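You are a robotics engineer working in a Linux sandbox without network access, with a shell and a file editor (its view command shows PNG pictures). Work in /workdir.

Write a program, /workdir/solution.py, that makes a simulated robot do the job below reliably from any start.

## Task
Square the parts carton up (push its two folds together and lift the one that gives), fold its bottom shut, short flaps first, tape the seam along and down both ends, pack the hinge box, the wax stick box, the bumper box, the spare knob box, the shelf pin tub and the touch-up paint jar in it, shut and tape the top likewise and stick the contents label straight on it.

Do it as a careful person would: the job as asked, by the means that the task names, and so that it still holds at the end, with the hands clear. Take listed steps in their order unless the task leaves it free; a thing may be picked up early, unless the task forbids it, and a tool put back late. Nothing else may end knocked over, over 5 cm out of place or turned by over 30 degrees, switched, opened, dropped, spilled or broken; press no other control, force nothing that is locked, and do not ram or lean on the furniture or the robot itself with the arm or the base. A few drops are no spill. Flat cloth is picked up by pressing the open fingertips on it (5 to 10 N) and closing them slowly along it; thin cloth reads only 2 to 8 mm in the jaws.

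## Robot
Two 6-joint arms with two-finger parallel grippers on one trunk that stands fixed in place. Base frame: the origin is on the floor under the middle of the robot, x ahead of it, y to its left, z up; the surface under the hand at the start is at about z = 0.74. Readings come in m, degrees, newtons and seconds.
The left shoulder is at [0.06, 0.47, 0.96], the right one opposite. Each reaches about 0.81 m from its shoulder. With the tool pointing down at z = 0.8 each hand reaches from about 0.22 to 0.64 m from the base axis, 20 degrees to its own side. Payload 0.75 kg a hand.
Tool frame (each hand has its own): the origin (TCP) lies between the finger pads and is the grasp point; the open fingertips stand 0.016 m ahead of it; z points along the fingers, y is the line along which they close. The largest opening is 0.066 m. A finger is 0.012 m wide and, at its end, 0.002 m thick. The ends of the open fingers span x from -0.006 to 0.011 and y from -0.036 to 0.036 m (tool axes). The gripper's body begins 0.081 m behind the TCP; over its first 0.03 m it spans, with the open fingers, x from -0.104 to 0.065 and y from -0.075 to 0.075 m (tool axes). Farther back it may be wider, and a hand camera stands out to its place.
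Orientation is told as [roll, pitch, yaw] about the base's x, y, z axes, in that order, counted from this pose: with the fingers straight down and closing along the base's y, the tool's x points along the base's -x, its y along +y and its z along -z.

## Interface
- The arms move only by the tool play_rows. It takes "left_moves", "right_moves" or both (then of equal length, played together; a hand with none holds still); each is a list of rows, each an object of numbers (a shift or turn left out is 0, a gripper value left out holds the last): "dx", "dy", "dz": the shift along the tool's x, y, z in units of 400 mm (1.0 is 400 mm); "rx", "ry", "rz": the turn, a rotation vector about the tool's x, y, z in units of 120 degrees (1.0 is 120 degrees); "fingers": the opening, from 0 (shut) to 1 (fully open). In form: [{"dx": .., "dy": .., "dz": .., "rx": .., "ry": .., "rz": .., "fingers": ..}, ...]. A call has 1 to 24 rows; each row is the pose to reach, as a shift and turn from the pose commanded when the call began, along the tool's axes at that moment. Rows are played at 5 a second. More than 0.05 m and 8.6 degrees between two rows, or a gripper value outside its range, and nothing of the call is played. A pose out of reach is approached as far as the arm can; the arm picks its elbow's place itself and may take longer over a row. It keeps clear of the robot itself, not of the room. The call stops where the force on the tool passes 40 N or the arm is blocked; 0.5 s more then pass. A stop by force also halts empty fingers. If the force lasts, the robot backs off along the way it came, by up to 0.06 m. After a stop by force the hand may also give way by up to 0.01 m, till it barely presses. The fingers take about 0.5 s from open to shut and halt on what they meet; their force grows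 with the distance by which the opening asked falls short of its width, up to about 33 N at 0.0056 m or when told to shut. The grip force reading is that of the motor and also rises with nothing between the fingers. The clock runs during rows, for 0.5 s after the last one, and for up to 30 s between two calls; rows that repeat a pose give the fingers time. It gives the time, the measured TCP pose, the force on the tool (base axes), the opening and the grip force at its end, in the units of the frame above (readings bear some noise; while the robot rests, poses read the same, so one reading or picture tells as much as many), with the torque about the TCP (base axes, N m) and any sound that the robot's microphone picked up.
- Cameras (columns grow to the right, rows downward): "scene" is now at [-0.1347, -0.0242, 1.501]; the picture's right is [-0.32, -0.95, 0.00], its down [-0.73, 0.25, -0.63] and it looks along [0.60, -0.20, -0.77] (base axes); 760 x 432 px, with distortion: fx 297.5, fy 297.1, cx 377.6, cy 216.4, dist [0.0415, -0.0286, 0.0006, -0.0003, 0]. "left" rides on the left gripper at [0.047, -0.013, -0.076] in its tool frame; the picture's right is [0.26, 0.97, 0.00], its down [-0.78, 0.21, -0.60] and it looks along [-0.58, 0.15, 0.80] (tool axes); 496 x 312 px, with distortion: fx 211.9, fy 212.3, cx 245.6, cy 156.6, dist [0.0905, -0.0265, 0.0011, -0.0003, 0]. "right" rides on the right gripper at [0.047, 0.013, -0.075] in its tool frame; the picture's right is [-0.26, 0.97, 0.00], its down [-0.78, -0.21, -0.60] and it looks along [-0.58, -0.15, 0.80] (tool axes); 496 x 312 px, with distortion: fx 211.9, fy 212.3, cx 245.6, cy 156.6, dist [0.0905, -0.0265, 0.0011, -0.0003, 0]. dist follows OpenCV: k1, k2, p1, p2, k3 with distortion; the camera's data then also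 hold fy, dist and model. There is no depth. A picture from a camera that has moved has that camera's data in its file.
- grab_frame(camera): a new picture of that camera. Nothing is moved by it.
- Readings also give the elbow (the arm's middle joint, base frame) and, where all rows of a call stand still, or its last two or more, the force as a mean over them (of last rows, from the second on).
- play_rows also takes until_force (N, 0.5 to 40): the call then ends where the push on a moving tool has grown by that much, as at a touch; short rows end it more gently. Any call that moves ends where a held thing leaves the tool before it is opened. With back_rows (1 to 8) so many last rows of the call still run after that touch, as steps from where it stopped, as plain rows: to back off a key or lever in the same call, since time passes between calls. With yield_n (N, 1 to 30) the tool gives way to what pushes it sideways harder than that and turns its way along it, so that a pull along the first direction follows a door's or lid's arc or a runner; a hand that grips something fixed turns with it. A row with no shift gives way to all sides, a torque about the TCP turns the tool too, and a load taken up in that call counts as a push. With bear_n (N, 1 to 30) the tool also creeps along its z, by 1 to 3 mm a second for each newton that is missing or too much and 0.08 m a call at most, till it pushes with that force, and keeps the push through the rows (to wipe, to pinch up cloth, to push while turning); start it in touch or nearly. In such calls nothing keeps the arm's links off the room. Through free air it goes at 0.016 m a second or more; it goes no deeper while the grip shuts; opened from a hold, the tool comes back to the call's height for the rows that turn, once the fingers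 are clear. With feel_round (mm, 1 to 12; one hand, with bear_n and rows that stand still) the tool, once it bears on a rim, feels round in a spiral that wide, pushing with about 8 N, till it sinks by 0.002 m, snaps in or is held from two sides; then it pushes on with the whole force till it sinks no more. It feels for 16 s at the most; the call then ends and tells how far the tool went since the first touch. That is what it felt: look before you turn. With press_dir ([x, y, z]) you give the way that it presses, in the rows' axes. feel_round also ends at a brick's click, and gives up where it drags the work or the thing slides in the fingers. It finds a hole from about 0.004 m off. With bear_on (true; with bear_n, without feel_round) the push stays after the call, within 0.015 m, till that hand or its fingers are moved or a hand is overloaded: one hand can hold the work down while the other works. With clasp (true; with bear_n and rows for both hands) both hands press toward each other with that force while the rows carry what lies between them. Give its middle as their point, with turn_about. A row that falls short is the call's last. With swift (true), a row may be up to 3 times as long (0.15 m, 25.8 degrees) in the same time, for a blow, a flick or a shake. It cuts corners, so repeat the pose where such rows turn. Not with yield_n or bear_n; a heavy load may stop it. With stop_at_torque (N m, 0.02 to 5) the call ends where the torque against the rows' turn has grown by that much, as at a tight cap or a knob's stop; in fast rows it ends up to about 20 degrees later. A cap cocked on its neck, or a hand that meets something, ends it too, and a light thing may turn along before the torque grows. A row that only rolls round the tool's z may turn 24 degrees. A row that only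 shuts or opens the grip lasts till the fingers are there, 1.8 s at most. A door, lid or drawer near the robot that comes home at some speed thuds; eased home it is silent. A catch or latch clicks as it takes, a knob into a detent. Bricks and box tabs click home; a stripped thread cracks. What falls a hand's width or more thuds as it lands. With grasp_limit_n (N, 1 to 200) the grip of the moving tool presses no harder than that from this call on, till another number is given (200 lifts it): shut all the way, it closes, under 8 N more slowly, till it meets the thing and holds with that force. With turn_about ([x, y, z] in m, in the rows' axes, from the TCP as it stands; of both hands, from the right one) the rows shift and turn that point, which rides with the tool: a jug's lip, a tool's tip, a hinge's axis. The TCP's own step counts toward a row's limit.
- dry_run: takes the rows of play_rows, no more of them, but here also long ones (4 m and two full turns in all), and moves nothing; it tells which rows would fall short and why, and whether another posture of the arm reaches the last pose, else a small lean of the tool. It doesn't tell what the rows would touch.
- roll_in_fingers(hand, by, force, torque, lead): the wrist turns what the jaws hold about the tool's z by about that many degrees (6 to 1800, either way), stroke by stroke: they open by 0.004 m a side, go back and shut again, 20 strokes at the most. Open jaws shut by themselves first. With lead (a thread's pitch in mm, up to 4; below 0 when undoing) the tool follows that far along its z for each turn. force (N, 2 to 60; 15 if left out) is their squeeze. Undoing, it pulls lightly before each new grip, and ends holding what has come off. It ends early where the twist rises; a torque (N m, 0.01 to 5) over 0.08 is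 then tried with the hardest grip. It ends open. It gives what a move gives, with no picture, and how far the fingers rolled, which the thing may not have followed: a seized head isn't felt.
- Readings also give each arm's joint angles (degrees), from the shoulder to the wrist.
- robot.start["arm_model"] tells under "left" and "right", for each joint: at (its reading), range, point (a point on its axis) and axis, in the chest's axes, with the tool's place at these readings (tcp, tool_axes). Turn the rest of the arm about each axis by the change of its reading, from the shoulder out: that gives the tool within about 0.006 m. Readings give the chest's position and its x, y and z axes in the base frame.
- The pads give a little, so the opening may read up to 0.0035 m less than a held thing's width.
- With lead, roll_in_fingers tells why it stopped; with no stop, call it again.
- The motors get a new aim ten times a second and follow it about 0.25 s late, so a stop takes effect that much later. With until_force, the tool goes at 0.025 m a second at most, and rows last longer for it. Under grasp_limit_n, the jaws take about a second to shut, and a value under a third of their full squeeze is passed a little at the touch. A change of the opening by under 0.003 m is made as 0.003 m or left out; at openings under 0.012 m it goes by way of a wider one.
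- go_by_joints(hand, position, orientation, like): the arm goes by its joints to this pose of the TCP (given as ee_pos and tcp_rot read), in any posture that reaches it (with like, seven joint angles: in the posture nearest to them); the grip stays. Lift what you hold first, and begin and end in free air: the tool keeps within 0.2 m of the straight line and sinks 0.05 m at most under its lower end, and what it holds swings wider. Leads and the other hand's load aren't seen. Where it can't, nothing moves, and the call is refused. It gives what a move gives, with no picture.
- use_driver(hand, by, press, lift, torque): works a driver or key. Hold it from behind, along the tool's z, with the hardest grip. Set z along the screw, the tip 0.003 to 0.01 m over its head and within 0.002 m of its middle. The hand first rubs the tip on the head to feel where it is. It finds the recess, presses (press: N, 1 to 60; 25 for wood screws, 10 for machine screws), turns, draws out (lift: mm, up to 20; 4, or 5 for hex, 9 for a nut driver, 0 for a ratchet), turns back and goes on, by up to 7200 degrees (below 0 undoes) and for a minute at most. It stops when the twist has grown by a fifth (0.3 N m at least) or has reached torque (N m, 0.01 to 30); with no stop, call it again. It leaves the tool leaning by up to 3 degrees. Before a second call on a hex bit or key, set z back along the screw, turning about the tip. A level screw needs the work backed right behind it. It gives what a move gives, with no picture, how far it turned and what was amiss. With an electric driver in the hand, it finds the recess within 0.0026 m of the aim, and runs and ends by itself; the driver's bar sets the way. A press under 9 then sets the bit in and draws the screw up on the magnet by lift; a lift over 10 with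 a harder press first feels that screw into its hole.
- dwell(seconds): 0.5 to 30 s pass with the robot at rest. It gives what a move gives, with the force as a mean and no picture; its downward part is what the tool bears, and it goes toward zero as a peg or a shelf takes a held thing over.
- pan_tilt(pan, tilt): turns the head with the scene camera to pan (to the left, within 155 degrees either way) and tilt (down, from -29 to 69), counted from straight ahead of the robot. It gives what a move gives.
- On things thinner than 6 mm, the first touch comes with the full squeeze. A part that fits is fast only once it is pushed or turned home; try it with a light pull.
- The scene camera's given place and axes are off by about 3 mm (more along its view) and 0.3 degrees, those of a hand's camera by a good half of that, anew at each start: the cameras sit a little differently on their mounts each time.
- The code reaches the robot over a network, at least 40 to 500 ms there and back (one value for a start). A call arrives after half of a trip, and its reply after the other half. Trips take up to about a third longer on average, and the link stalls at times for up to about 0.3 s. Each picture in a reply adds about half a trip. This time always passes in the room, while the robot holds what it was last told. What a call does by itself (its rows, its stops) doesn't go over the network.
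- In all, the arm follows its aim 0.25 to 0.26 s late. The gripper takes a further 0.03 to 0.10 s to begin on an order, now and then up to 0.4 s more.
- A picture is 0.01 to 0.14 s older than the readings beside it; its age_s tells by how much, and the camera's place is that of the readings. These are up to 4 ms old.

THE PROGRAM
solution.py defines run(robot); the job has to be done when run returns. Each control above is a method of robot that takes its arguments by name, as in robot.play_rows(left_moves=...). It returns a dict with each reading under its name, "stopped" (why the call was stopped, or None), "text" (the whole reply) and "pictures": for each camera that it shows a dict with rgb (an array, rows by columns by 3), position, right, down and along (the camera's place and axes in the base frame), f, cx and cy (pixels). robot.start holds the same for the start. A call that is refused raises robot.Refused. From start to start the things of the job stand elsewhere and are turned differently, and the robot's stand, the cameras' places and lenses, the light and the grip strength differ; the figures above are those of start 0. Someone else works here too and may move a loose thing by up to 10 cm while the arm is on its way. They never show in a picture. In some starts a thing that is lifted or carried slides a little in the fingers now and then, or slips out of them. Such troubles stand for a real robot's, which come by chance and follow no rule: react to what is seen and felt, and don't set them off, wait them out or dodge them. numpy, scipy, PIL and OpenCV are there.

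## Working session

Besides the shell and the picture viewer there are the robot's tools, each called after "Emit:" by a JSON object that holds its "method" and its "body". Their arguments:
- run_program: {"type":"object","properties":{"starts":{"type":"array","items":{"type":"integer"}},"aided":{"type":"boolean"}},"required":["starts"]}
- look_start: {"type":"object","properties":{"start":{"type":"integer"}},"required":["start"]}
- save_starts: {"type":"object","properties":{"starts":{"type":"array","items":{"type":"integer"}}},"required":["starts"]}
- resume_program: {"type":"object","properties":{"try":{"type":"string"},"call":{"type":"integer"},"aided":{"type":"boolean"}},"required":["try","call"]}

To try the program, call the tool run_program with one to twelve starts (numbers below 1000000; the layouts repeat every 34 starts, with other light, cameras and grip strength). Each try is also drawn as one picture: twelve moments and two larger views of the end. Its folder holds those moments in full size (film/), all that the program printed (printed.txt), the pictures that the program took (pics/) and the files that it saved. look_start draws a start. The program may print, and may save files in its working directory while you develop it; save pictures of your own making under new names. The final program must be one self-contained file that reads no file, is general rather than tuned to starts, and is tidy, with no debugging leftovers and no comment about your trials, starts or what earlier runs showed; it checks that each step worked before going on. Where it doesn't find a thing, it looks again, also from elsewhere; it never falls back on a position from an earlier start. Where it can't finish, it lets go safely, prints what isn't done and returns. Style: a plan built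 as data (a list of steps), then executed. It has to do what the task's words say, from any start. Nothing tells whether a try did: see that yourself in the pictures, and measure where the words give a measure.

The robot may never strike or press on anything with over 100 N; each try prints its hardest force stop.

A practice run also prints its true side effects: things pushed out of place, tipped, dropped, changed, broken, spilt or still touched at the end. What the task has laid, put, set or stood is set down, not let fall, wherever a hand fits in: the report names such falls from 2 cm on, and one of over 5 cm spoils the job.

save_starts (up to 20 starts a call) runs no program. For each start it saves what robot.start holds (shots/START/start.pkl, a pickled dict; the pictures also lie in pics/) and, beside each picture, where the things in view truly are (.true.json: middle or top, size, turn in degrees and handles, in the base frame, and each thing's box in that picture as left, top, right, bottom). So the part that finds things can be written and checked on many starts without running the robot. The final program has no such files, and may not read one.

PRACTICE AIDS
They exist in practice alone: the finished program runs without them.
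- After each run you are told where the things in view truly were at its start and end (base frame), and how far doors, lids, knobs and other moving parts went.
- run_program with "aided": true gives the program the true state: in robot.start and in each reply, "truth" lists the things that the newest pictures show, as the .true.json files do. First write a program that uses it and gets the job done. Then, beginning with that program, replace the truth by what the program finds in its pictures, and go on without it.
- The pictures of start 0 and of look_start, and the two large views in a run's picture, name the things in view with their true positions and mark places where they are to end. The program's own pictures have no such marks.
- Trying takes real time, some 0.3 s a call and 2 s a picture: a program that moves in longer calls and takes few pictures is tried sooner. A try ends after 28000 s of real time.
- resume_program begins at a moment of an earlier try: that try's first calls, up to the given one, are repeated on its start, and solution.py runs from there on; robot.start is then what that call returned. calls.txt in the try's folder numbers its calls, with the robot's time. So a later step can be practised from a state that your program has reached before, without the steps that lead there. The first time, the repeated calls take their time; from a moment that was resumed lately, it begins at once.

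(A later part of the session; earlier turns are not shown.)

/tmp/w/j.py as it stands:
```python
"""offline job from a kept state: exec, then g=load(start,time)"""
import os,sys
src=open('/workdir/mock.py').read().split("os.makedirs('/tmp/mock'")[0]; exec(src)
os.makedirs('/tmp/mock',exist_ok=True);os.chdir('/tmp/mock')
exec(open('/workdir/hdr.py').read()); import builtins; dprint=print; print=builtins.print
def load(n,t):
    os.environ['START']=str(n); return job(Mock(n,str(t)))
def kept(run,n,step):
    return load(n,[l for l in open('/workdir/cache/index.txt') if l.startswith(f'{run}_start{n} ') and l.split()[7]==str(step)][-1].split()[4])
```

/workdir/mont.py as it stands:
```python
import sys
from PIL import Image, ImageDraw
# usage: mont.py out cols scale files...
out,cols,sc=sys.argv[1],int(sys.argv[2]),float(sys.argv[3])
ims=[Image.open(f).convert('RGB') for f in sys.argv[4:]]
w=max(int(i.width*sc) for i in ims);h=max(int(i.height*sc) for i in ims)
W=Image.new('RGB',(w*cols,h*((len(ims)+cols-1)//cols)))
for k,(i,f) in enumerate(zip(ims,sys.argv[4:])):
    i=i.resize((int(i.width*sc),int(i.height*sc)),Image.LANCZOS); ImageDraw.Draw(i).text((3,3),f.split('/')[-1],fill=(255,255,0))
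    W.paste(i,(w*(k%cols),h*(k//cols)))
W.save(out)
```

```bash
cd /workdir/runs/101_start29/pics && python3 /workdir/mont.py /tmp/a.png 3 0.9 234_left.png 242_left.png 249_left.png 252_left.png 260_left.png 264_left.png; cat /workdir/src/finding.py | sed -n 1,140p
```

```text
# ---------------------------------------------------------------- finding the things

def fit_item(item, views, blocks):
    """The item moved to where the pictures show it, and how well it fits there."""
    def moved(x):
        return Item(item.name, vec(x[0], x[1], item.foot[2]), x[2], item.size)

    def shape(x):
        label = border(item.size[:2] * [0.8, 0.55], 1) + (item.foot[2] + item.size[2]) * Z
        return np.vstack([level_shape(label)(x), moved(x).points()])

    def edges(view, points):
        """The label of an oblong box counts too: in a bright light it stands out better than the box."""
        labelled = item.upright and item.name in (HINGES, WAX, BUMPERS)
        return [(item.tint, outline(view, points[4:], 4))] + [("grey", outline(view, points[:4]))] * labelled

    x, share = fit_shape(shape, edges, [*item.foot[:2], item.yaw], vec(0.02, 0.02, 0.01 if item.round else 30), views,
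                         (0.012, 0.006, 0.003), lambda x: blocks)
    return moved(x), share


def filling(item, view):
    """How much of the item's outline the picture fills with its colours."""
    inner = in_and_around(view, item.points())[0].reshape(-1, 2)
    inner = inner[view.shows(inner, 1)]
    if len(inner) < 20:
        return 0.0
    own, grey = (view.sample(view.tint(tint), inner) for tint in (item.tint, "grey"))
    return own.mean() if item.round else min(1.0, own.mean() / 0.3) * np.maximum(own, grey).mean()


def likeness(item, view):
    """How well the picture agrees with the item standing there, from 0 to about 1. Upright, all have a white label on top."""
    around = view.sample(view.tint(item.tint), in_and_around(view, item.points())[1]).mean()
    label, rim = (view.sample(view.light, view.project(ring(item.foot + item.size[2] * Z, r))) for r in (0.007, 0.0175))
    top = np.clip(0.3 + 3 * np.sort(label)[-5], 0, 1)
    if not item.round:
        return (filling(item, view) - around) * (0.5 + 0.5 * top if item.upright else 0.6 - 0.4 * top)
    top *= np.clip(0.5 + (4 if item.name == TUB else -4) * (rim.mean() - 0.05), 0, 1)
    return (filling(item, view) - 0.6 * around) * (0.2 + 0.8 * top)


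def find_item(name, view, low, high, blocks):
    """The likeliest place of an item between two corners of the bench, clear of the blocks, and how sure that is."""
    sample = Item(name, np.zeros(3), 0)
    xs, ys = grid(low, high, 0.003)
    own, white = (view.top_view(view.tint(tint), xs, ys, TABLE + sample.size[2]) for tint in (sample.tint, "white"))
    label, rim, around = (ring(0, size[0] / 2) if sample.round else border(size)
                          for size in (0.35 * sample.size[:2], sample.size[:2] - 0.006, sample.size[:2] + 0.018))
    yaws = range(0, 1 if sample.round else 180, 12)
    scores = np.array([contrast(own, 0.003, rim, around, yaw) + 0.5 * contrast(white, 0.003, label, around if name == TUB else rim, yaw)
                       for yaw in yaws])

    def is_free(item):
        return distances(item.blocks()[0][0][None], stacked(blocks))[0] > 0.012 and view.sees(item.points(), blocks).mean() > 0.2

    options = [(0.0, sample)]
    guesses = [Item(name, vec(xs[i], ys[j], TABLE), yaws[scores[:, i, j].argmax()]) for i, j in peaks(scores.max(0), 40, 5)]
    for guess in sorted(filter(is_free, guesses), key=lambda guess: -likeness(guess, view))[:5]:
        for step in (0.006, 0.004):
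            guess = max((Item(name, guess.foot + vec(dx, dy, 0), guess.yaw + turn) for turn in (0, -6, 6)[:len(yaws)]
                         for dx in (0, -step, step) for dy in (0, -step, step)), key=lambda item: likeness(item, view))
        if likeness(guess, view) > max(0.2, 0.8 * options[-1][0]):
            for shape in [guess] if guess.round or likeness(guess, view) > 0.6 else [guess, guess.on_its_side()]:
                fitted, share = fit_item(shape, [view], blocks)
                if is_free(fitted):
                    options = sorted(options + [(share * likeness(fitted, view), fitted)], key=lambda option: option[0])
    return options[-1][::-1]


def level_shape(points):
    """The function that places points by x, y and yaw."""
    return lambda x: vec(x[0], x[1], 0) + points @ about_z(np.radians(x[2])).T


LEVEL_SPREAD = vec(0.02, 0.02, 10)


def find_label(view, low, high, level=LABEL_LEVEL, yaw=0.0):
    xs, ys = grid(low, high, 0.003)
    x, score = match(view.top_view(view.tint("white"), xs, ys, level), xs, ys, border(LABEL - 0.01), border(LABEL + 0.016),
                     yaw + np.arange(-44, 45, 4))
    return Feeder(x, x[2], level), score


def fit_label(feeder, views):
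    def sheet(x):
        """A bright label looks a little larger than it is."""
        return level_shape(border(LABEL + x[3], 1) + feeder.middle[2] * Z)(x)

    x, share = fit_shape(sheet, lambda view, points: [("white", outline(view, points))], [*feeder.middle[:2], feeder.yaw, 0.002],
                         vec(*LEVEL_SPREAD, 0.001), views, (0.008, 0.004, 0.002))
    return Feeder(x, x[2], feeder.middle[2]), share


def fit_hanging_label(pinch, axes, view):
    """How far the label has pivoted from these axes between the fingertips at pinch, and how well it fits. It droops and twists."""
    def sheet(x):
        thirds = [LABEL[0] / 3 * rot(Y, slope) @ X for slope in x[5:]]
        spine = np.cumsum([-LABEL[0] / 2 * X] + thirds, 0)
        points = np.vstack([spine + LABEL[1] / 2 * Y, spine[::-1] - LABEL[1] / 2 * Y]) - PINCH
        return pinch + x[:3] + points @ (axes @ rot(Z, x[3] - 3) @ rot(X, x[4] + 13)).T

    edges, spread = [("bright", [(k, (k + 1) % 8) for k in range(8)])], vec(0.005, 0.005, 0.003, 10, 8, 5, 5, 5)
    x, share = best_fit(fit_shape(sheet, lambda view, points: edges, [0, 0, 0, pivot, 0, 7, 25, 31], spread, [view], (0.012, 0.006, 0.003))
                        for pivot in (0, -12, 12, -25, 25))
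    return x[3], share


def find_card(view, mark):
    """A block to keep clear of: the instruction card from its lower edge on or, if that is hidden, all behind the marked place."""
    xs, ys = grid(mark + vec(0.17, -0.3, 0), mark + vec(0.4, 0.45, 0), 0.004)
    edge = np.linspace(-0.2 * Y, 0.2 * Y, 40)
    x, score = match(view.top_view(view.tint("white"), xs, ys, TABLE), xs, ys, np.vstack([edge + 0.006 * X, edge + 0.014 * X]),
                     np.vstack([edge - 0.008 * X, edge - 0.02 * X, 1.2 * edge[[0, 1, 2, -3, -2, -1]] + 0.006 * X]), range(-27, 28, 3))
    if score < 0.25:
        return block(mark + vec(0.28, 0.05, 0.13), (0.2, 0.56, 0.26))
    return block(vec(*x[:2], TABLE + 0.13) + 0.1 * heading(x[2]), (0.2, 0.44, 0.26), rot(Z, x[2]))


def find_gun(view, low, high):
    xs, ys = grid(low, high, 0.003)
    plus = np.vstack([ring(HUB, 0.025), border((0.11, 0.006), 5) + 0.005 * X])
    minus = np.vstack([ring(HUB, 0.048), border((0.15, 0.075), 5)])
    x, score = match(view.top_view(view.tint("red"), xs, ys, GUN_LEVEL + 0.02), xs, ys, plus, minus, range(-60, 61, 4))
    return Gun(x, x[2]), score


def gun_edges(view, points):
    return [("red", outline(view, points[:18]) + outline(view, points[18:], 18))]


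def fallen_gun_edges(view, points):
    return [("orange", outline(view, points[:36])), ("red", outline(view, points[36:], 36))]


def fit_gun(gun, views, blocks=()):
    def moved(x):
```

View /tmp/a.png

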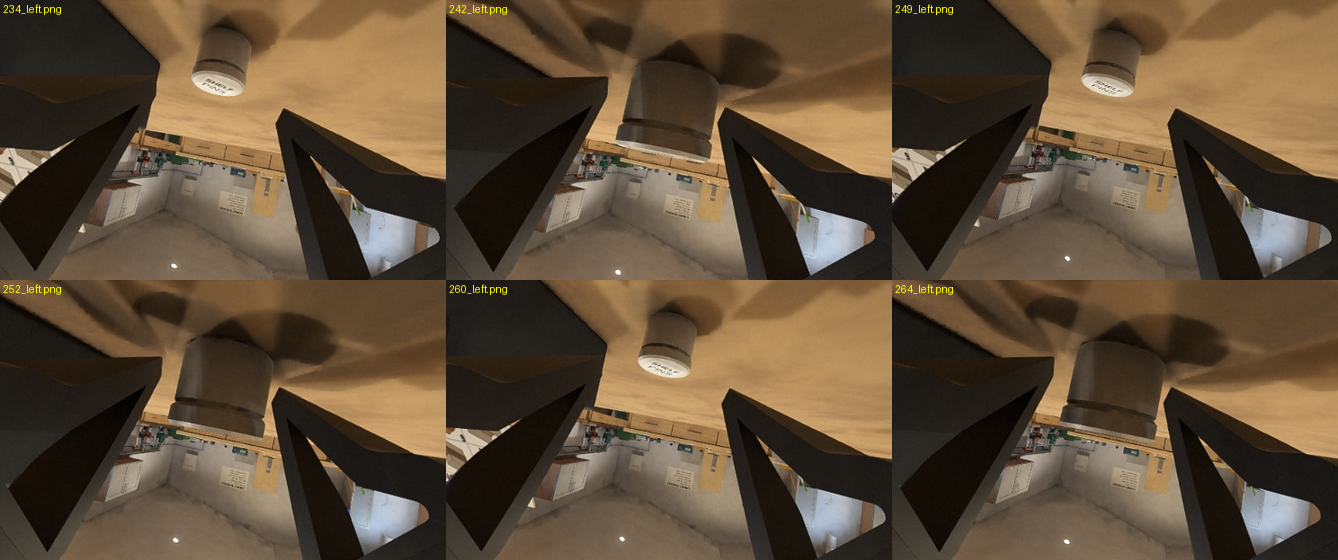

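```bash
cd /workdir && sed -n 1,173p src/vision.py; cat /tmp/w/cv.py
```

```text
# ---------------------------------------------------------------- fitting shapes to pictures

# A tint is the least of some sums of a pixel's redness, blueness and lightness, counted from those of the bench, and one.
TINTS = {"blue": [(0, 2.0, 0, -0.4)], "green": [(-1.7, 0, 0, 0), (-1.7, -1.7, 0, 0)], "yellow": [(0, -1.8, 0, 0), (-2.7, -1.8, 0, 0)],
         "orange": [(3.3, 0, 0, -0.1)], "red": [(1.1, 1.1, 0, -0.15), (2.0, 0, 0, -0.3)], "grey": [(0, 4.5, 0, 0), (0, -4.5, 0, 3.0)],
         "dark": [(0, 4.5, -0.9, -0.3), (0, -4.5, 0, 3.0)], "bright": [(0, 4.5, 0, 0), (0, 0, 1.5, 0)],
         "white": [(0, 4.5, 0, 0), (0, -4.5, 0, 3.0), (0, 0, 1.0, 0.7)], "wood": [(4, 0, 0, 1.3), (-4, 0, 0, 1.4), (0, 4, 0, 1.6), (0, -6, 0, 1.4)]}


class Sight(View):
    """A view that knows its colours and where the arms stand in its way."""

    def __init__(self, view, balls):
        self.__dict__.update(view.__dict__)
        self.balls, self.maps = balls, {}
        logs = np.log(cv2.GaussianBlur(self.rgb.astype(np.float32), (0, 0), 0.6) + 8)
        red, blue, light = logs[..., 0] - logs[..., 1], logs[..., 2] - logs[..., 1], logs.mean(2)
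        wood = (np.abs(red - 0.24) < 0.16) & (np.abs(blue + 0.42) < 0.18) & (light > 4.4)
        usual = (0.215, -0.39, 4.95)
        self.red, self.blue, self.light = (m - (np.median(m[wood]) if wood.mean() > 0.05 else u) for m, u in zip((red, blue, light), usual))

    def balance(self, points):
        """Count the colours from those at these points, such as a carton's shaded floor."""
        pixels, self.maps = self.project(points), {}
        self.red, self.blue, self.light = (m - np.median(self.sample(m, pixels)) for m in (self.red, self.blue, self.light))

    def tint(self, name):
        """How much each pixel has of a colour, from 0 to 1."""
        if name not in self.maps:
            sums = [a * self.red + b * self.blue + c * self.light + d for a, b, c, d in TINTS[name]]
            self.maps[name] = np.clip(np.min(sums, 0), 0, 1).astype(np.float32)
        return self.maps[name]

    def sees(self, points, blocks=()):
        """Which points lie in the picture, with neither an arm nor one of the blocks before them."""
        rays = points - self.p
        far = np.linalg.norm(rays, axis=1)
        rays = rays / far[:, None]
        centres, radii = self.balls[0] - self.p, self.balls[1] + 0.003
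        along = rays @ centres.T
        hidden = ((centres ** 2).sum(1) - along ** 2 < radii ** 2) & (along > 0) & (along < far[:, None])
        seen = self.shows(self.project(points), 3) & ~hidden[:, np.linalg.norm(centres, axis=1) > radii + 0.004].any(1)
        for centre, R, half in blocks:
            ends = (np.stack([-half, half])[:, None] - (self.p - centre) @ R) / (rays @ R + 1e-12)
            enter, leave = ends.min(0).max(1), ends.max(0).min(1)
            seen &= ~((enter < leave) & (enter > 0) & (enter < far - 0.012))
        return seen


def corners(b):
    return b[0] + (np.array([(x, y, z) for x in (-1, 1) for y in (-1, 1) for z in (-1, 1)]) * b[2]) @ b[1].T


def ring(centre, radius):
    return centre + radius * np.array([heading(a) for a in range(0, 360, 20)])


def outline(view, points, first=0):
    """The edges round a convex part, as pairs of indices counted from first."""
    hull = first + cv2.convexHull(view.project(points).astype(np.float32), returnPoints=False)[:, 0]
    return list(zip(hull, np.roll(hull, -1)))


def edge_points(view, points, edges, blocks=(), spacing=4.0):
    """Visible places along the edges: their weights on the points, their pixels and the edges' normals there."""
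    pixels, rows, directions = view.project(points), [], []
    for a, b in edges:
        n = int(np.clip(np.linalg.norm(pixels[a] - pixels[b]) / spacing, 1, 24))
        weights = np.zeros((n, len(points)))
        weights[:, b] = (np.arange(n) + 0.5) / n
        weights[:, a] = 1 - weights[:, b]
        rows.append(weights)
        directions += [points[b] - points[a]] * n
    weights = np.vstack(rows)
    seen = view.sees(weights @ points, blocks)
    places = weights[seen] @ points
    at = view.project(places)
    along = view.project(places + 0.01 * np.array(directions)[seen]) - at
    return weights[seen], at, along[:, ::-1] * [1, -1] / (np.linalg.norm(along, axis=1)[:, None] + 1e-9)


def edge_strength(view, tint, at, normals, offsets):
    """How much like an edge the picture is at offsets (half a pixel apart) along the normals.

    For a tint that is its fall toward the outside, for "line" a dark line, for "any" a step or line in the brightness."""
    wide = np.r_[offsets[0] - np.arange(4, 0, -1) / 2, offsets, offsets[-1] + np.arange(1, 5) / 2]
    across = at[:, None] + wide[:, None] * normals[:, None]
    image, along = view.tint(tint) if tint in TINTS else view.light, normals[:, None, ::-1] * [1, -1]
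    profile = np.mean([view.sample(image, across + k * along) for k in ((-1, 0, 1) if tint in TINTS else (-2, -1, 0, 1, 2))], 0)
    step = profile[:, 2:-6] - profile[:, 6:-2]
    if tint in TINTS:
        return np.maximum(step, 0)
    line = (profile[:, :-8] + profile[:, 8:]) / 2 - profile[:, 4:-4]
    return 4 * np.tanh((np.hypot(step, line) if tint == "any" else 1.5 * np.maximum(line, 0)) / 0.6)


def fit_shape(shape, edges, x, spread, views, reaches, blocks=lambda x: ()):
    """Parameters near x for which the points shape(x) fit the pictures, and the share of their edges that is found there.

    edges(view, points) gives pairs of a tint and its edges; reaches are the ever shorter distances searched, in metres."""
    x, first = np.array(x, float), np.array(x, float)

    def misfit(x, found):
        points = shape(x)
        return np.concatenate([((view.project(weights @ points) - at) * normals).sum(1) for view, weights, at, normals in found] + [np.zeros(0)])

    for reach in reaches:
        points, found, looked = shape(x), [], 0
        for view in views:
            span = np.ceil(2 * max(1.5, reach * view.f[0] / np.linalg.norm(points.mean(0) - view.p))) / 2
            offsets = np.arange(-span, span + 0.1, 0.5)
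            for tint, pairs in edges(view, points):
                weights, at, normals = edge_points(view, points, pairs, blocks(x))
                looked += len(at)
                if len(at):
                    strength = edge_strength(view, tint, at, normals, offsets)
                    best = (strength * np.exp(-0.7 * (offsets / span) ** 2)).argmax(1)
                    near = strength ** 4 * (np.abs(offsets - offsets[best, None]) < 1.6)
                    good = strength[np.arange(len(at)), best] > 0.17
                    shift = (near @ offsets) / (near.sum(1) + 1e-12)
                    found.append((view, weights[good], (at + shift[:, None] * normals)[good], normals[good]))
        for _ in range(4):
            off = misfit(x, found)
            slopes = np.column_stack([(misfit(x + 0.02 * step, found) - off) / 0.02 for step in np.diag(spread)])
            weighted = slopes.T / (1 + (off / max(0.7, span / 4)) ** 2)
            x -= spread * np.linalg.solve(weighted @ slopes + np.eye(len(x)), weighted @ off + (x - first) / spread)
    return x, float((np.abs(misfit(x, found)) < 1.3).sum() / max(looked, 12))


def best_fit(fits):
    return max(fits, key=lambda fit: fit[1])


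def in_and_around(view, points):
    """Pixels within the outline of the points, and in a band round it."""
    hull = cv2.convexHull(view.project(points).astype(np.float32))[:, 0]
    middle, rim = hull.mean(0), np.vstack([hull + k * (np.roll(hull, 1, 0) - hull) for k in (0, 0.33, 0.67)])
    return [middle + np.array(k)[:, None, None] * (rim - middle) for k in ((0.3, 0.55, 0.7, 0.82), (1.3, 1.5))]


def contrast(top, step, plus, minus, yaw):
    """For each place in a top view: how much higher that is at the points plus than at the points minus, turned by yaw."""
    points = np.vstack([plus, minus])
    weights = np.r_[np.full(len(plus), 1 / len(plus)), np.full(len(minus), -1 / len(minus))]
    half = int(np.linalg.norm(points[:, :2], axis=1).max() / step) + 2
    template = np.zeros((2 * half + 1,) * 2, np.float32)
    np.add.at(template, tuple(np.round((points @ rot(Z, yaw).T)[:, :2] / step).astype(int).T + half), weights)
    return cv2.filter2D(top, -1, template, borderType=cv2.BORDER_CONSTANT)


def match(top, xs, ys, plus, minus, yaws):
    """Place and yaw at which a top view has the most contrast, and that contrast."""
    scores = np.array([contrast(top, xs[1] - xs[0], plus, minus, yaw) for yaw in yaws])
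    k, i, j = np.unravel_index(scores.argmax(), scores.shape)
    return vec(xs[i], ys[j], yaws[k]), float(scores.max())


def grid(low, high, step):
    return np.arange(low[0], high[0], step), np.arange(low[1], high[1], step)


def border(size, count=16):
    """Points round a level rectangle."""
    ends = corners(block(np.zeros(3), (*size, 0)))[[0, 2, 6, 4]]
    return np.vstack([np.linspace(a, b, count, endpoint=False) for a, b in zip(ends, np.roll(ends, 1, 0))])


def peaks(image, count, apart):
    """Indices of the highest places of an image."""
    rows, columns = np.nonzero((image == ndimage.maximum_filter(image, apart)) & (image > 0.08))
    return sorted(zip(rows, columns), key=lambda at: -image[at])[:count]
exec(open('/tmp/w/j.py').read())
from PIL import Image
def draw(im,v,P,edges,c=(255,0,255),k=1):
    for a,b in edges:
        px=v.project(np.linspace(P[a],P[b],8))
        if (px>-500).all(): cv2.polylines(im,[(((px+.5)*k-.5)*16).astype(np.int32)],False,c,1,cv2.LINE_AA,4)
class G: pass
def getview(f):
    d=pickle.load(open(f,'rb')); v=View.__new__(View); v.__dict__.update(d['view']); s=Sight(v,d['balls']); s.truth=d['truth']; s.pose=d['pose']; s.camera=d['camera']; return s
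def truecarton(v):
    g=G(); g.fresh=T=v.truth; c,u,a,m,th=box_truth(g,False)
    stance=LYING if abs(a[2])<.5 else ON_FLAPS if c[2]>.84 else UPRIGHT; end='top' if stance==UPRIGHT else 'bottom'
    fl=[np.mean([T[n]['now'] for n in (f'{s} {end} flap' for s in ss) if n in T] or [84]) for ss in (('left','right'),('front','back'))]
    K=Carton(c,azimuth(u),stance,fl); return Carton(c,azimuth(u),stance,fl,(90-th)*np.sign(np.cross(K.up,u)@m))
def crop(v,P,k=4,pad=15):
    px=v.project(P); lo=np.maximum(px.min(0)-pad,0).astype(int); hi=(px.max(0)+pad).astype(int)
    return cv2.resize(v.rgb,None,fx=k,fy=k,interpolation=cv2.INTER_CUBIC),(slice(lo[1]*k,hi[1]*k),slice(lo[0]*k,hi[0]*k))
def dots(im,v,K,k,c):
    w,at,n=edge_points(v,K.points(),K.edges(),K.blocks())
    for p in at: cv2.circle(im,tuple((((p+.5)*k-.5)*16).astype(int).tolist()),16,c,-1,cv2.LINE_AA,4)
def sheet(ims,f='/tmp/a.png',cols=3):
    h=max(i.shape[0] for i in ims); w=max(i.shape[1] for i in ims); o=np.zeros((h*((len(ims)+cols-1)//cols),w*min(cols,len(ims)),3),np.uint8)
    for n,i in enumerate(ims): o[n//cols*h:n//cols*h+i.shape[0],n%cols*w:n%cols*w+i.shape[1]]=i
    Image.fromarray(o).save(f)
```

View /workdir/runs/101_start27/film.png

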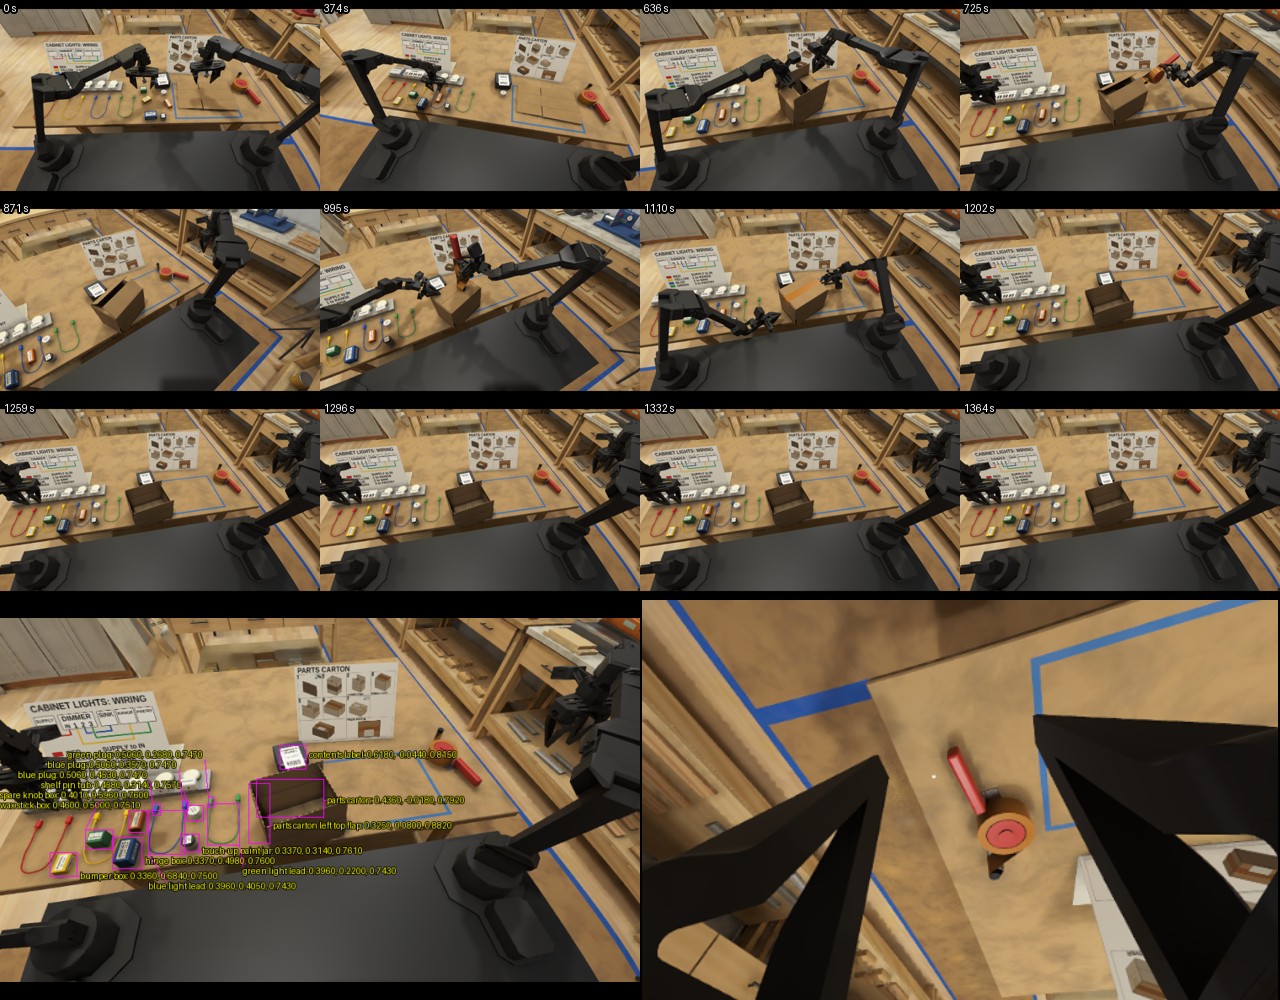

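```bash
cd /workdir && sed -n 330,864p src/skills.py
```

```text
        raise Trouble("the carton does not keep its place")

    def squaring_ratings(self, flat):
        tube = lying_tube(flat)
        yield self.clearance(flat.surface()) - 0.005
        yield self.clearance(Carton(flat.at(-0.145), flat.yaw, LYING, shear=-45).surface()) - 0.005
        left, right = squaring_ways(flat)
        yield self.rate(L, left, 0, NOT_CARTON)
        yield self.rate(R, sum(right, []), 1, NOT_CARTON)
        yield self.rate_both(joined(beside((tube.centre, tube.yaw, 90)), clasp(tube.centre, tube.yaw, 90)),
                             CLASP_FINGERS, NOT_CARTON)

    def slide_flat(self):
        """Drag the flat carton to where both hands can work on it."""
        rating, goal = best_of((Flat(*at) for at in places_round(0.39, -0.305, -90, (-0.048, 0.04, -0.06, 0.11), (0, 6, -6, 12, -12))),
                               self.squaring_ratings, 0.012)
        if goal is None:
            raise OutOfReach("there is no place for the flat carton that both hands can reach")
        print('  goal', goal.middle, goal.yaw)  # DEV
        for force in (10, 10, 11, 13, 15):
            flat = self.see_flat()
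            there = np.linalg.norm(flat.middle - goal.middle) < 0.008 and abs(flat.yaw - goal.yaw) < 3.5
            if flat.angle > 25 or there and min(self.squaring_ratings(flat)) > min(rating, 0.008) - 0.006:
                return
            way = press_way(self.get_ready(self.see_flat, lambda flat: {R: press_way(flat, goal)}, {R: 1}), goal, force)
            self.trace({R: way[:3]}, step=0.007)
            self.trace({R: way[3:]}, step=0.015, turn=3)
        if min(self.squaring_ratings(self.see_flat())) < -0.006:
            raise Trouble("the flat carton does not slide to its place")

    def square(self):
        """Push the folds together, lift the right one and bend the carton past the square, so that it stays open."""
        def ways(flat):
            left, right = squaring_ways(flat)
            return {L: left, R: sum(right, [])}

        if self.flat.angle > 70:
            return
        left, (push, *_) = squaring_ways(self.get_ready(self.see_flat, ways, {L: 0, R: 1}))
        self.trace({L: left[:1], R: push[:1]})
        for hand in HANDS:
            self.settle(hand)
        landed = self.trace({L: left[1:2], R: push[1:2]}, step=0.005)
        self.trace({L: left[2:3]}, step=0.005); show(self, L)
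        self.trace({R: push[2:]}, step=0.006); show(self, L); show(self, R); carton(self)
        behind = {hand: (self.target(hand)[0] - self.pose(hand)[0]) @ self.flat.along for hand in HANDS}
        if not landed or self.flat.angle < 10 and behind[L] - behind[R] < 0.006:
            self.trace({L: left[1::-1], R: push[1::-1]}, step=0.012)
            raise Trouble("the hands do not bear on the carton's folds")
        self.lifted = True
        short = max(0.0, (left[2][0] - self.pose(L)[0]) @ self.flat.along - 0.005)
        _, (_, lift, over, back) = squaring_ways(Flat(self.flat.at(-short), self.flat.yaw, self.flat.angle))
        self.trace({R: lift}, step=0.01); show(self, R); carton(self)
        self.trace({L: left[3:]}); carton(self)
        self.trace({R: over}, step=0.015); show(self, R); carton(self)
        self.call("dwell", seconds=2)
        self.trace({R: back}, step=0.015); carton(self)

    def check_square(self):
        flat = self.see_flat()
        if flat.angle <= 70:
            raise Trouble("the carton does not stay open")
        self.note_carton(lying_tube(flat, flat.angle))

    def carry_ratings(self, K, goal):
        stages = carry_stages(K, goal)
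        yield min(0.02, self.clearance(carried_surface(K, stages)) - 0.005) + max(0, 0.02 - self.clearance(K.surface()))
        ways = carry_ways(stages)
        yield min(self.reach(hand, ways[hand]) for hand in HANDS) + 0.005
        yield self.rate_both({hand: way[5:] for hand, way in ways.items()}, CLASP_FINGERS, NOT_CARTON)

    def stands_well(self, ratings):
        K, placed = self.carton, self.placed
        if ratings == self.placed_for and np.linalg.norm(K.centre - placed.centre) < 0.015 and abs(K.yaw - placed.yaw) < 5:
            return True
        return all(rating > 0.005 for rating in ratings(K))

    def see_placed_carton(self):
        K = self.see_carton()
        if not self.stands_well(self.placed_for):
            raise Trouble("the carton is not where it was put")
        return K

    def relocate(self, ratings, places, stance, anyway=False):
        """Bring the carton to the best rated of the places, unless it stands well where it is."""
        K = goal = self.see_carton()
        if anyway or K.stance != stance or not self.stands_well(ratings):
            rating, goal = best_of((Carton(*at, stance, K.flaps if K.stance == stance else (0, 0)) for at in places),
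                                   lambda goal: one_by_one(ratings(goal), self.carry_ratings(K, goal)), 0.014)
            if rating < -0.004:
                raise OutOfReach("there is no place for the carton that both hands can reach")
            print('  goal', goal.centre, goal.yaw)  # DEV
            self.carry(goal)
        self.placed, self.placed_for = goal, ratings

    def carry(self, goal):
        """Clasp the carton between both hands, lift it, turn it about its length and set it down at the goal."""
        K = self.get_ready(self.see_carton, lambda K: carry_ways(carry_stages(K, goal)), CLASP_FINGERS)
        (first, *over, last), force = carry_stages(K, goal), CARRIES[K.stance, goal.stance].force
        self.trace(clasp(*first, gap=0.014))
        for hand in HANDS:
            self.settle(hand)
        self.trace(joined(clasp(*first, gap=0.001), clasp(*first, force=force)), step=0.007); show(self, L); show(self, R); carton(self)
        self.trace(clasp(*over[0], force=force), step=0.015); box_truth(self)
        self.trace(joined(*(clasp(*stage, force=force) for stage in over[1:])), step=0.015, turn=5); show(self, L); show(self, R); box_truth(self)
        self.trace(clasp(last[0] + 0.012 * Z, *last[1:], force=force), step=0.015)
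        self.trace(clasp(last[0] - 0.004 * Z, *last[1:], force=force), step=0.006)
        self.note_carton(goal)
        skew = 0.0
        for _ in range(3 if goal.stance == ON_FLAPS and goal.flaps[0] < 30 else 0):
            if abs(self.see_carton().shear) < 1.2:
                break
            skew = np.clip(skew + self.carton.shear, -8, 8)
            self.trace(clasp(*last, force=force, skew=skew))
        self.trace(joined(clasp(*last, skew=skew), clasp(*last, gap=0.012, skew=skew), beside(last)), step=0.008)
        self.see_carton()


# ---------------------------------------------------------------- shutting and taping

FOLD_TO = {"short": 140, "long": 86}


class Sealer(Erector):
    jammed = gun_home = taped = None
    tape_force = 6

    def closing_ratings(self, K):
        """Among other things the elbow should stay bent: in a stretched arm, the joints' friction reads as a great force."""
        yield self.clearance(K.surface()) - 0.005
        way = sum(tape_ways(K, GUN_GRIP), [])
        yield self.reach(R, way) - 0.005
        yield 0.001 * (min(np.degrees(ik(R, *pose[:2])[2] - ELBOW_LEAN) for pose in way) - 42)
        yield self.rate(L, side_hold_way(K), 0, NOT_CARTON)
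        holding = arm_balls(L, ik(L, *side_hold_way(K)[-1][:2]), 0)
        yield min(gap_between(holding, arm_balls(R, q, 0.022, GUN_HELD)) for q in postures_for(R, way[8:])[0][1][::2]) - 0.003
        held, self.held[R] = self.held[R], GUN_HELD
        rating = min(self.rate(R, part, 0.33, NOT_CARTON + ("gun",)) + spare for part, spare in ((way[:5], 0.016), (way[4:], 0)))
        self.held[R] = held
        yield rating
        yield self.rate(L, hold_way(K), 1, NOT_CARTON)
        for kind, angle in FOLD_TO.items():
            yield self.rate_both(flap_ways(K, kind, -20, angle), SHUT, NOT_CARTON)

    def bring_to_closing_place(self, stance):
        places = places_round(0.378, -0.125, -64, (-0.048, 0.03, -0.06, 0.035), (0, -4, 4, 8, -7))
        self.relocate(self.closing_ratings, places, stance, anyway=stance == ON_FLAPS and self.jammed == "short")

    def lag(self, hand):
        """How far the hand is from where it should be."""
        return float(np.linalg.norm(self.pose(hand)[0] - self.target(hand)[0]))

    def fold(self, kind):
        """Fold a pair of flaps far enough for their creases to set, and let them spring back."""
        if self.carton.flaps[1] > 30:
            return
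        top, self.jammed = FOLD_TO[kind], None
        K = self.get_ready(self.see_placed_carton, lambda K: dict(reversed(flap_ways(K, kind, -20, top).items())), SHUT)
        self.trace({hand: way[:1] for hand, way in flap_ways(K, kind, -20, top).items()})
        for hand in HANDS:
            self.settle(hand)
        for first, last in ((-20, 30), (30, 80), (80, top)):
            went = self.trace(flap_ways(K, kind, first, last), step=0.015); show(self, L); show(self, R); carton(self)
            if not went or last < 90 and max(map(self.lag, HANDS)) > (0.016 if kind == "short" else 0.026):
                self.jammed = kind
                self.trace(flap_ways(K, kind, first, -20, 0))
                raise Trouble(f"the {kind} flaps jam")
        self.call("dwell", seconds=12 if kind == "short" else 3); carton(self)
        self.trace(flap_ways(K, kind, top, 55 if kind == "short" else 30, 0), step=0.015)
        self.trace({hand: [raised(self.target(hand), 0.05)] for hand in HANDS})
        self.note_carton(K.with_flaps(84, 0 if kind == "short" else 50))
        self.see_carton()

    def press(self, way, fingers):
        self.make_ready(L, way, fingers)
        self.settle(L)
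        self.trace({L: way[1:]}, step=0.012); show(self, L, 'press'); carton(self)

    def lift_off(self, hand):
        p, axes = self.target(hand)
        self.trace({hand: [(p + 0.01 * Z, axes), (p + 0.035 * Z - 0.025 * axes[:, 2], axes)]}, step=0.008)

    def gun_ways(self, gun, grip=GUN_GRIP):
        """The ways down to the gun and up with it, with the least tilt that the wrist allows."""
        for tilt in range(6, 24, 2):
            down, up = gun_way(gun, grip, tilt), raising_way(gun, grip, tilt)
            try:
                margin, path = postures_for(R, down + up)[0]
            except OutOfReach:
                continue
            if min(margin, *(joint_margin(q - self.arm[R].offset) for q in path)) > 2.5:
                print('  tilt', tilt)  # DEV
                return down, up
        raise OutOfReach("the right hand does not reach the tape gun")

    def take_gun(self):
        self.restore_gun()
        self.rest(R)
        gun = self.get_ready(self.see_gun, lambda gun: {R: sum(self.gun_ways(gun), [])}, {R: 0.7})
        self.settle(R)
        seen, share = fit_gun(gun, [self.look(R)]); check(self, "tape gun", seen, share)
        self.gun = seen if share > 0.5 else gun
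        (above, near, at), up = self.gun_ways(self.gun)
        self.go(R, *near)
        self.settle(R)
        self.go(R, *at, step=0.015)
        self.settle(R, 0.003, 1); show(self, R, 'gun')
        width = self.grip(R, 0); print('  gun', width, self.reply['right_grip_force'])
        if not 0.014 < width < 0.036:
            self.grip(R, 0.7)
            self.go(R, *above)
            raise Trouble("the fingers missed the tape gun's handle")
        del self.things["gun"]
        self.gun_home = self.gun
        self.hold_gun(GUN_GRIP)
        self.trace({R: up[:1]}, step=0.006); show(self, R); self.look(R); true_grip(self, GUN_GRIP)
        self.trace({R: up[1:-1]}, step=0.015); show(self, R); true_grip(self, GUN_GRIP)
        self.trace({R: up[-1:]}, step=0.015); show(self, R); true_grip(self, GUN_GRIP)

    def hold_gun(self, grip):
        self.gun_grip, self.held[R] = grip, in_tool(GUN_BALLS, grip)
        self.arm[R].load = 4.3, (vec(0.11, 0.01, 0) - grip[0]) @ grip[1]
        self.arm[R].point = (ROLLER - grip[0]) @ grip[1]

    def see_gun_in_hand(self, trust=0.3):
        """How the gun sits in the fingers. A small change is trusted only so far, as the pictures hardly tell it."""
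        self.check_holding(R)
        views = [self.look(R), self.scene(-25)]
        (p, axes), share = fit_grip(GUN_RED, gun_edges, self.gun_grip, self.pose(R), views, (0.012, 0.006, 0.003))
        print('  gun grip', p, turn_of(axes @ GUN_GRIP[1].T).round(1), round(share, 2)); true_grip(self, self.gun_grip)  # DEV
        if share > 0.3:
            known, seen = (vec(p[0], *self.gun_grip[0][1:]), self.gun_grip[1]), (p, rot(Y, -2.6) @ axes)
            self.hold_gun(between(known, seen, trust if pivot_between(known, seen) < 7 else 1))
        return self.gun_grip

    def return_gun(self):
        down, up = self.gun_ways(self.gun)
        self.make_ready(R, (down + up)[::-1])
        grip = self.see_gun_in_hand()
        down, up = self.gun_ways(self.gun, grip if pivot_between(grip, GUN_GRIP) < 15 else (grip[0], GUN_GRIP[1]))
        self.go(R, *raised(up[-2], 0.015))
        self.settle(R)
        self.trace({R: up[-2::-1]}, step=0.012); show(self, R)
        self.let_go(R)
        self.trace({R: [between(up[0], down[-1], 0.5)]})
        self.grip(R, 0.7)
        self.trace({R: down[-2::-1]})
        self.things["gun"] = self.gun.blocks()

    def see_fallen_gun(self):
        """Unless the head camera shows the gun lying on its side, the right hand's camera looks too, from above."""
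        region, blocks = ((0.15, self.mark[1] - 0.55), (0.8, 0.15)), self.things["carton"]
        self.rest(R)
        views = [self.scene(-35)]
        for y in (-0.3, -0.15, -0.45, None):
            fits = [fit_gun(guess, views, blocks) for view in views for guess in guess_fallen_gun(view, *region)]
            gun, share = max(fits, key=lambda fit: fit[1] + (fit[0].roll == 0 and fit[1] > 0.85))
            print('  fallen', [(g.roll, g.spin, round(g.yaw), round(s, 2)) for g, s in sorted(fits, key=lambda fit: -fit[1])[:7]], gun.handle); check(self, "tape gun", gun, share)  # DEV
            self.things["gun"] = gun.blocks()
            if share > (0.85 if gun.roll == 0 else 1) or len(views) > 1 and share > 0.65:
                return gun
            if y is not None:
                y = np.clip(gun.at(HUB)[1], -0.55, -0.1) if len(views) == 1 else y
                views[1:] = [self.view_from(R, vec(0.36, y - 0.06, 1.13), vec(0.42, y, TABLE))]
        raise Trouble("cannot find the tape gun")

    def righting_options(self, gun):
        """Goals and grips for the next move that brings the gun toward lying in its place: off its back, off its edge, or home."""
        rolls = {0: [0], -90: [-28], 90: [28], 180: [-105, 105]}[gun.roll]
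        places = [(self.gun_home.handle, self.gun_home.yaw)] * (gun.roll == 0) + places_round(
            0.39, self.mark[1] - 0.26, -gun.spin, (-0.036, 0.06, -0.03, 0.12), (0, 20, -20))[::5]
        dip = -np.degrees(np.arcsin(gun.axes[2, 0]))
        for place, yaw in places:
            for turn, roll, flip, lean in product((0, 1), rolls, (180, 0), (0, 15, -15, 30, -30)):
                shortest = wrap(yaw - gun.yaw)
                yield Gun(place, gun.yaw + shortest - turn * np.copysign(360, shortest), roll, gun.spin), aim(gun.yaw, 90 + dip + lean, flip)

    def righting_ratings(self, gun, goal, axes):
        down, along, away, guns = righting_way(gun, goal, axes)
        swept = np.vstack([each.at(GUN_HULL[::3]) for each in guns])
        stack = stacked(self.blocks(("gun", "bench")))
        yield distances(swept, stack).min() + max(0, 0.02 - distances(gun.at(GUN_HULL), stack).min())
        yield min(each.at(HUB)[1] for each in guns) - self.mark[1] + 0.43
        yield self.rate(R, down + along + away, 0.8, ("gun", "bench"))

    def restore_gun(self):
        """See that the gun lies as it did; if it has fallen, turn it onto its side and bring it back."""
        for _ in range(7 if self.gun_home else 0):
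            gun, home = self.see_fallen_gun(), self.gun_home
            if gun.roll == 0 and np.linalg.norm(gun.at(HUB) - home.at(HUB)) < 0.03 and abs(wrap(gun.yaw - home.yaw)) < 12:
                self.gun_home = None
                return
            rating, move = best_of(self.righting_options(gun), lambda move: self.righting_ratings(gun, *move), 0.008)
            if rating < -0.005:
                break
            print('  righting', move[0].handle, move[0].yaw, move[0].roll, turn_of(move[1] @ DOWN).round())  # DEV
            down, along, away, _ = righting_way(gun, *move)
            self.make_ready(R, down + along + away, 1)
            self.settle(R)
            self.trace({R: down[1:]}, step=0.015)
            if self.grip(R, 0) > 0.012:
                print('  gun', self.arm[R].opening)  # DEV
                self.arm[R].load = 4.3, np.zeros(3)
                self.trace({R: along}, step=0.015, turn=4); show(self, R)
            else:
                away = down[-2::-1]
            self.let_go(R)
            self.grip(R, 1)
            self.trace({R: away}, step=0.012)
            self.things["gun"] = move[0].blocks()
        if self.gun_home:
            raise Trouble("the tape gun is not back in its place")

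    def roll(self, way):
        for point in way:
            self.trace({R: [point]}, step=0.01); print(self.n, gun_true(self, self.carton, self.gun_grip))
        if not self.arm[R].push.any():
            self.settle(R)

    def start_strip(self, K):
        """Roll the tape up the far wall; once its end sticks, it is heard ripping off the roll."""
        grip = self.see_gun_in_hand(0.75)
        if (pivot_between(grip, GUN_GRIP) > 15 or np.linalg.norm(grip[0] - GUN_GRIP[0]) > 0.02
                or self.reach(R, sum(tape_ways(K, grip), [])) < 0.002):
            raise Trouble("the tape gun has turned in the fingers")
        for force in (self.tape_force, 11):
            approach, up, over, on, *_ = tape_ways(K, grip, force)
            self.roll(approach)
            self.heard = ""
            self.roll(up)
            if "rip" in self.heard:
                self.roll(over)
                self.roll(on)
                return
        raise Trouble("the tape does not stick")

    def finish_strip(self, K):
        ways = tape_ways(K, self.see_gun_in_hand(), self.tape_force)[4:]
        if self.reach(R, sum(ways, [])) < 0.002:
            raise Trouble("the tape gun has turned in the fingers")
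        for way in ways:
            self.roll(way)

    def tape(self):
        """The left hand holds the flaps shut until the tape does, and then steadies the carton."""
        K = self.see_placed_carton()
        if self.taped == K.stance:
            return
        self.rest(L)
        self.take_gun()
        way = sum(tape_ways(K, self.gun_grip), [])
        self.glide(R, way[0])
        self.make_ready(R, way)
        K = self.get_ready(self.see_placed_carton, lambda K: {L: hold_way(K)}, {L: 1})
        self.press(hold_way(K), 1)
        self.note_carton(K.with_flaps(90, 90))
        K = self.see_carton()
        self.start_strip(K)
        self.lift_off(L)
        self.press(side_hold_way(K), 0)
        self.finish_strip(K)
        self.taped = K.stance
        self.lift_off(L)
        self.return_gun()

    def check_tape(self):
        """Each hand's camera looks at its end of the strip."""
        self.rest(L)
        K = self.see_carton()
        for hand, side in ((R, 1), (L, -1)):
            view = self.view_from(hand, K.at(side * 0.27, 0, 0.12), K.at(side * 0.1, 0, -0.02))
            places = [(side * along, 0.002) for along in (0.01, 0.04, 0.07, 0.1)] + [(side * 0.124, up) for up in (-0.012, -0.022, -0.032)]
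            print('  tape', [round(tape_contrast(view, K, side * .124, -d / 100), 1) for d in range(1, 8)])  # DEV
            if any(tape_contrast(view, K, *place) < 0.15 for place in places):
                self.taped, self.tape_force = None, min(self.tape_force + 1.5, 8)
                raise Trouble("the tape does not run along the whole seam and down both ends")


# ---------------------------------------------------------------- packing and labelling

class Packer(Sealer):
    def rate_berth(self, K, item, grip):
        return self.rate(L, packing_way(K, item, grip), item.fingers(0.01), NOT_CARTON + (item.name,))

    def packing_ratings(self, K):
        yield self.clearance(K.surface()) - 0.005
        yield 0.008 + 0.3 * (self.clutter.bare_to - K.surface()[:, 1].max())
        for item in map(self.items.get, BERTHS):
            yield max(self.rate_berth(K, item, grip) for grip in packing_grips(item))
        stage = carry_stages(K, K)[0]
        yield self.rate_both(joined(beside(stage), clasp(*stage)), CLASP_FINGERS, NOT_CARTON)

    def bring_to_packing_place(self):
        self.relocate(self.packing_ratings, places_round(0.36, 0, -78, (-0.048, 0.04, -0.075, 0.05), (0, 6, -6, 12, -12, 18)), UPRIGHT)

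    def packing_grip(self, item):
        """The item as it is to be gripped, and the grip; None if the left hand cannot bring it from its place to its berth."""
        grips = [grip for grip in packing_grips(item) if self.rate_berth(self.carton, item, grip) > 0.002]
        options = [option for grip in grips for option in self.ranked_grips(L, item, [grip])[:1] if option[0] > 0]
        return max(options, key=lambda option: min(option[0], 0.005))[1:] if options else None

    def pack(self, name):
        def choose(item):
            choice = self.packing_grip(item)
            if choice is None:
                raise OutOfReach(f"the left hand cannot bring the {name} into the carton")
            return choice

        try:
            if self.packing_grip(self.items[name]) is None:
                self.set_aside(name)
            self.put_in(*self.pick(L, name, choose))
        except Missing as trouble:
            print("Looking into the carton, as", trouble)
        K = self.carton
        share = share_inside(self.items[name], K, self.view_from(L, K.at(0, 0, 0.27), K.at(0, 0, -0.08))); print('  inside', share); in_carton(self, name)
        if share < 0.55:
            raise Trouble(f"the {name} is not in the carton")
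        self.things.pop(name, None)
        self.lost.discard(name)
        self.packed.append(name)

    def lower_in(self, way):
        """Lower the held item between the flaps; if something is in the way, go up again."""
        self.go(L, *way[0])
        self.settle(L)
        for pose in way[1:3]:
            if not self.go(L, *pose, step=0.012) or self.lag(L) > 0.016:
                show(self, L, 'blocked')  # DEV
                self.go(L, vec(*self.target(L)[0][:2], way[0][0][2]), step=0.015)
                return False
            self.settle(L, 0.002, 2); show(self, L, 'in')
        return True

    def put_in(self, item, grip):
        for inset in (0.25, 0.45, 0.05):
            K = self.get_ready(self.see_placed_carton, lambda K: {L: packing_way(K, item, grip, inset)}, {L: None})
            way = packing_way(K, item, grip, inset)
            self.check_holding(L)
            if self.lower_in(way):
                break
        else:
            raise Trouble(f"the way into the carton is blocked for the {item.name}")
        if not self.trace({L: way[3:]}, step=0.006):
            self.lower(L, way[-1])
        self.settle(L, 0.003, 1); show(self, L, 'at')
        self.check_holding(L)
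        self.let_go(L)
        self.grip(L, item.fingers(0.01))
        self.go(L, *raised(way[-1], 0.03), step=0.012)
        self.go(L, *raised(way[-1], way[0][0][2] - way[-1][0][2]))


LABEL_TURNS = (-55, -60, -50, -65, -45, -70, -40, -35)


class Labeller(Packer):
    def rate_turn(self, K, turn):
        """How well the label can be brought onto the carton with the fingers turned so far from its length."""
        skip = NOT_CARTON + ("label",)
        return min(self.rate(L, laying_way(K, turn), 0, skip), self.rate(L, pinching_way(self.feeder, turn), 0.35, skip, K.blocks()) + 0.002)

    def label_ratings(self, K):
        yield self.clearance(K.surface()) - 0.005
        yield self.rate(R, dab_way(K, 0.046) + dab_way(K, -0.048), 0.7, NOT_CARTON)
        yield best_of(LABEL_TURNS, lambda turn: [self.rate_turn(K, turn)], 0.014)[0]

    def take_label(self):
        """Put the carton where the label can be laid on it, and peel the label off the feeder."""
        if self.held[L] is not None:
            return
        self.rest()
        self.see_feeder()
        self.relocate(self.label_ratings, places_round(0.355, -0.15, -56, (-0.036, 0.055, -0.06, 0.065), (0, -5, 5, -10, -15)), UPRIGHT)
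        K = self.see_placed_carton()
        _, self.turn = best_of(LABEL_TURNS, lambda turn: [self.rate_turn(K, turn)], 0.014)
        print('  turn', self.turn)  # DEV
        feeder = self.get_ready(self.see_feeder, lambda feeder: {L: pinching_way(feeder, self.turn)}, {L: 0.35})
        _, near, at, *up = pinching_way(feeder, self.turn)
        self.go(L, *near)
        self.settle(L)
        self.go(L, *at, step=0.01)
        self.settle(L); show(self, L)
        self.grip(L, 0)
        self.trace({L: up}, step=0.008); label_true(self, K)
        del self.things["label"]
        self.held[L] = np.array([(0, 0, 0.02, 0.01)])

    def label_pivot(self):
        """How far the label has turned between the fingers."""
        p, axes = self.pose(L)
        for pan in (-10, 5, -25):
            pivot, share = fit_hanging_label(p + 0.016 * axes[:, 2], axes @ pinch_axes(0, self.turn).T, self.scene(pan))
            print('  label pivot', pivot, share)  # DEV
            if share > 0.5:
                return pivot if abs(pivot) > 3 else 0.0
        self.let_go(L)
        self.grip(L, 0.35)
        raise Trouble("the label is not between the fingers")

    def lay_label(self):
        """Lay the label down; the right hand holds it there while the left one lets go."""
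        K = self.get_ready(self.see_carton, lambda K: {L: laying_way(K, self.turn)}, {L: None}); label_true(self, K)
        way = laying_way(K, self.turn - self.label_pivot())
        self.go(L, *way[1])
        self.settle(L)
        self.trace({L: way[2:-2]}, step=0.005); label_true(self, K); show(self, L)
        self.make_ready(R, dab_way(K, 0.03), 0.7)
        self.settle(R)
        self.trace({R: dab_way(K, 0.03)[1:]}, step=0.01); label_true(self, K)
        self.let_go(L)
        self.grip(L, 0.15)
        self.trace({L: way[-2:-1]}, step=0.004)
        self.trace({L: way[-1:]}); label_true(self, K)

    def press_label(self):
        """Press the label on all along, and see that it lies straight on the carton."""
        K = self.carton
        self.rest(L)
        if self.arm[R].push.any():
            self.trace({R: dab_way(K, 0.03)[1:2]}, step=0.012)
        else:
            self.make_ready(R, dab_way(K, 0.046), 0.7)
        for along in (0.046, 0, -0.025, -0.048):
            _, over, near, on = dab_way(K, along)
            self.trace({R: [over, near, on]}, step=0.012); label_true(self, K)
            self.trace({R: [near, over]}, step=0.012)
        self.trace({R: dab_way(K, along)[:1]})
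        self.rest()
        K = self.see_carton(); label_true(self, K)
        top = K.at(0, 0, 0.002)
        label = self.search("label on the carton", lambda view: find_label(view, top - 0.12, top + 0.12, top[2], K.yaw), fit_label, (-10, 5, -25))
        print('  label at', (label.middle - top) @ rot(Z, K.yaw), label.yaw - K.yaw)  # DEV
        if abs(label.yaw - K.yaw) > 6:
            raise Trouble("the label is not straight")
```

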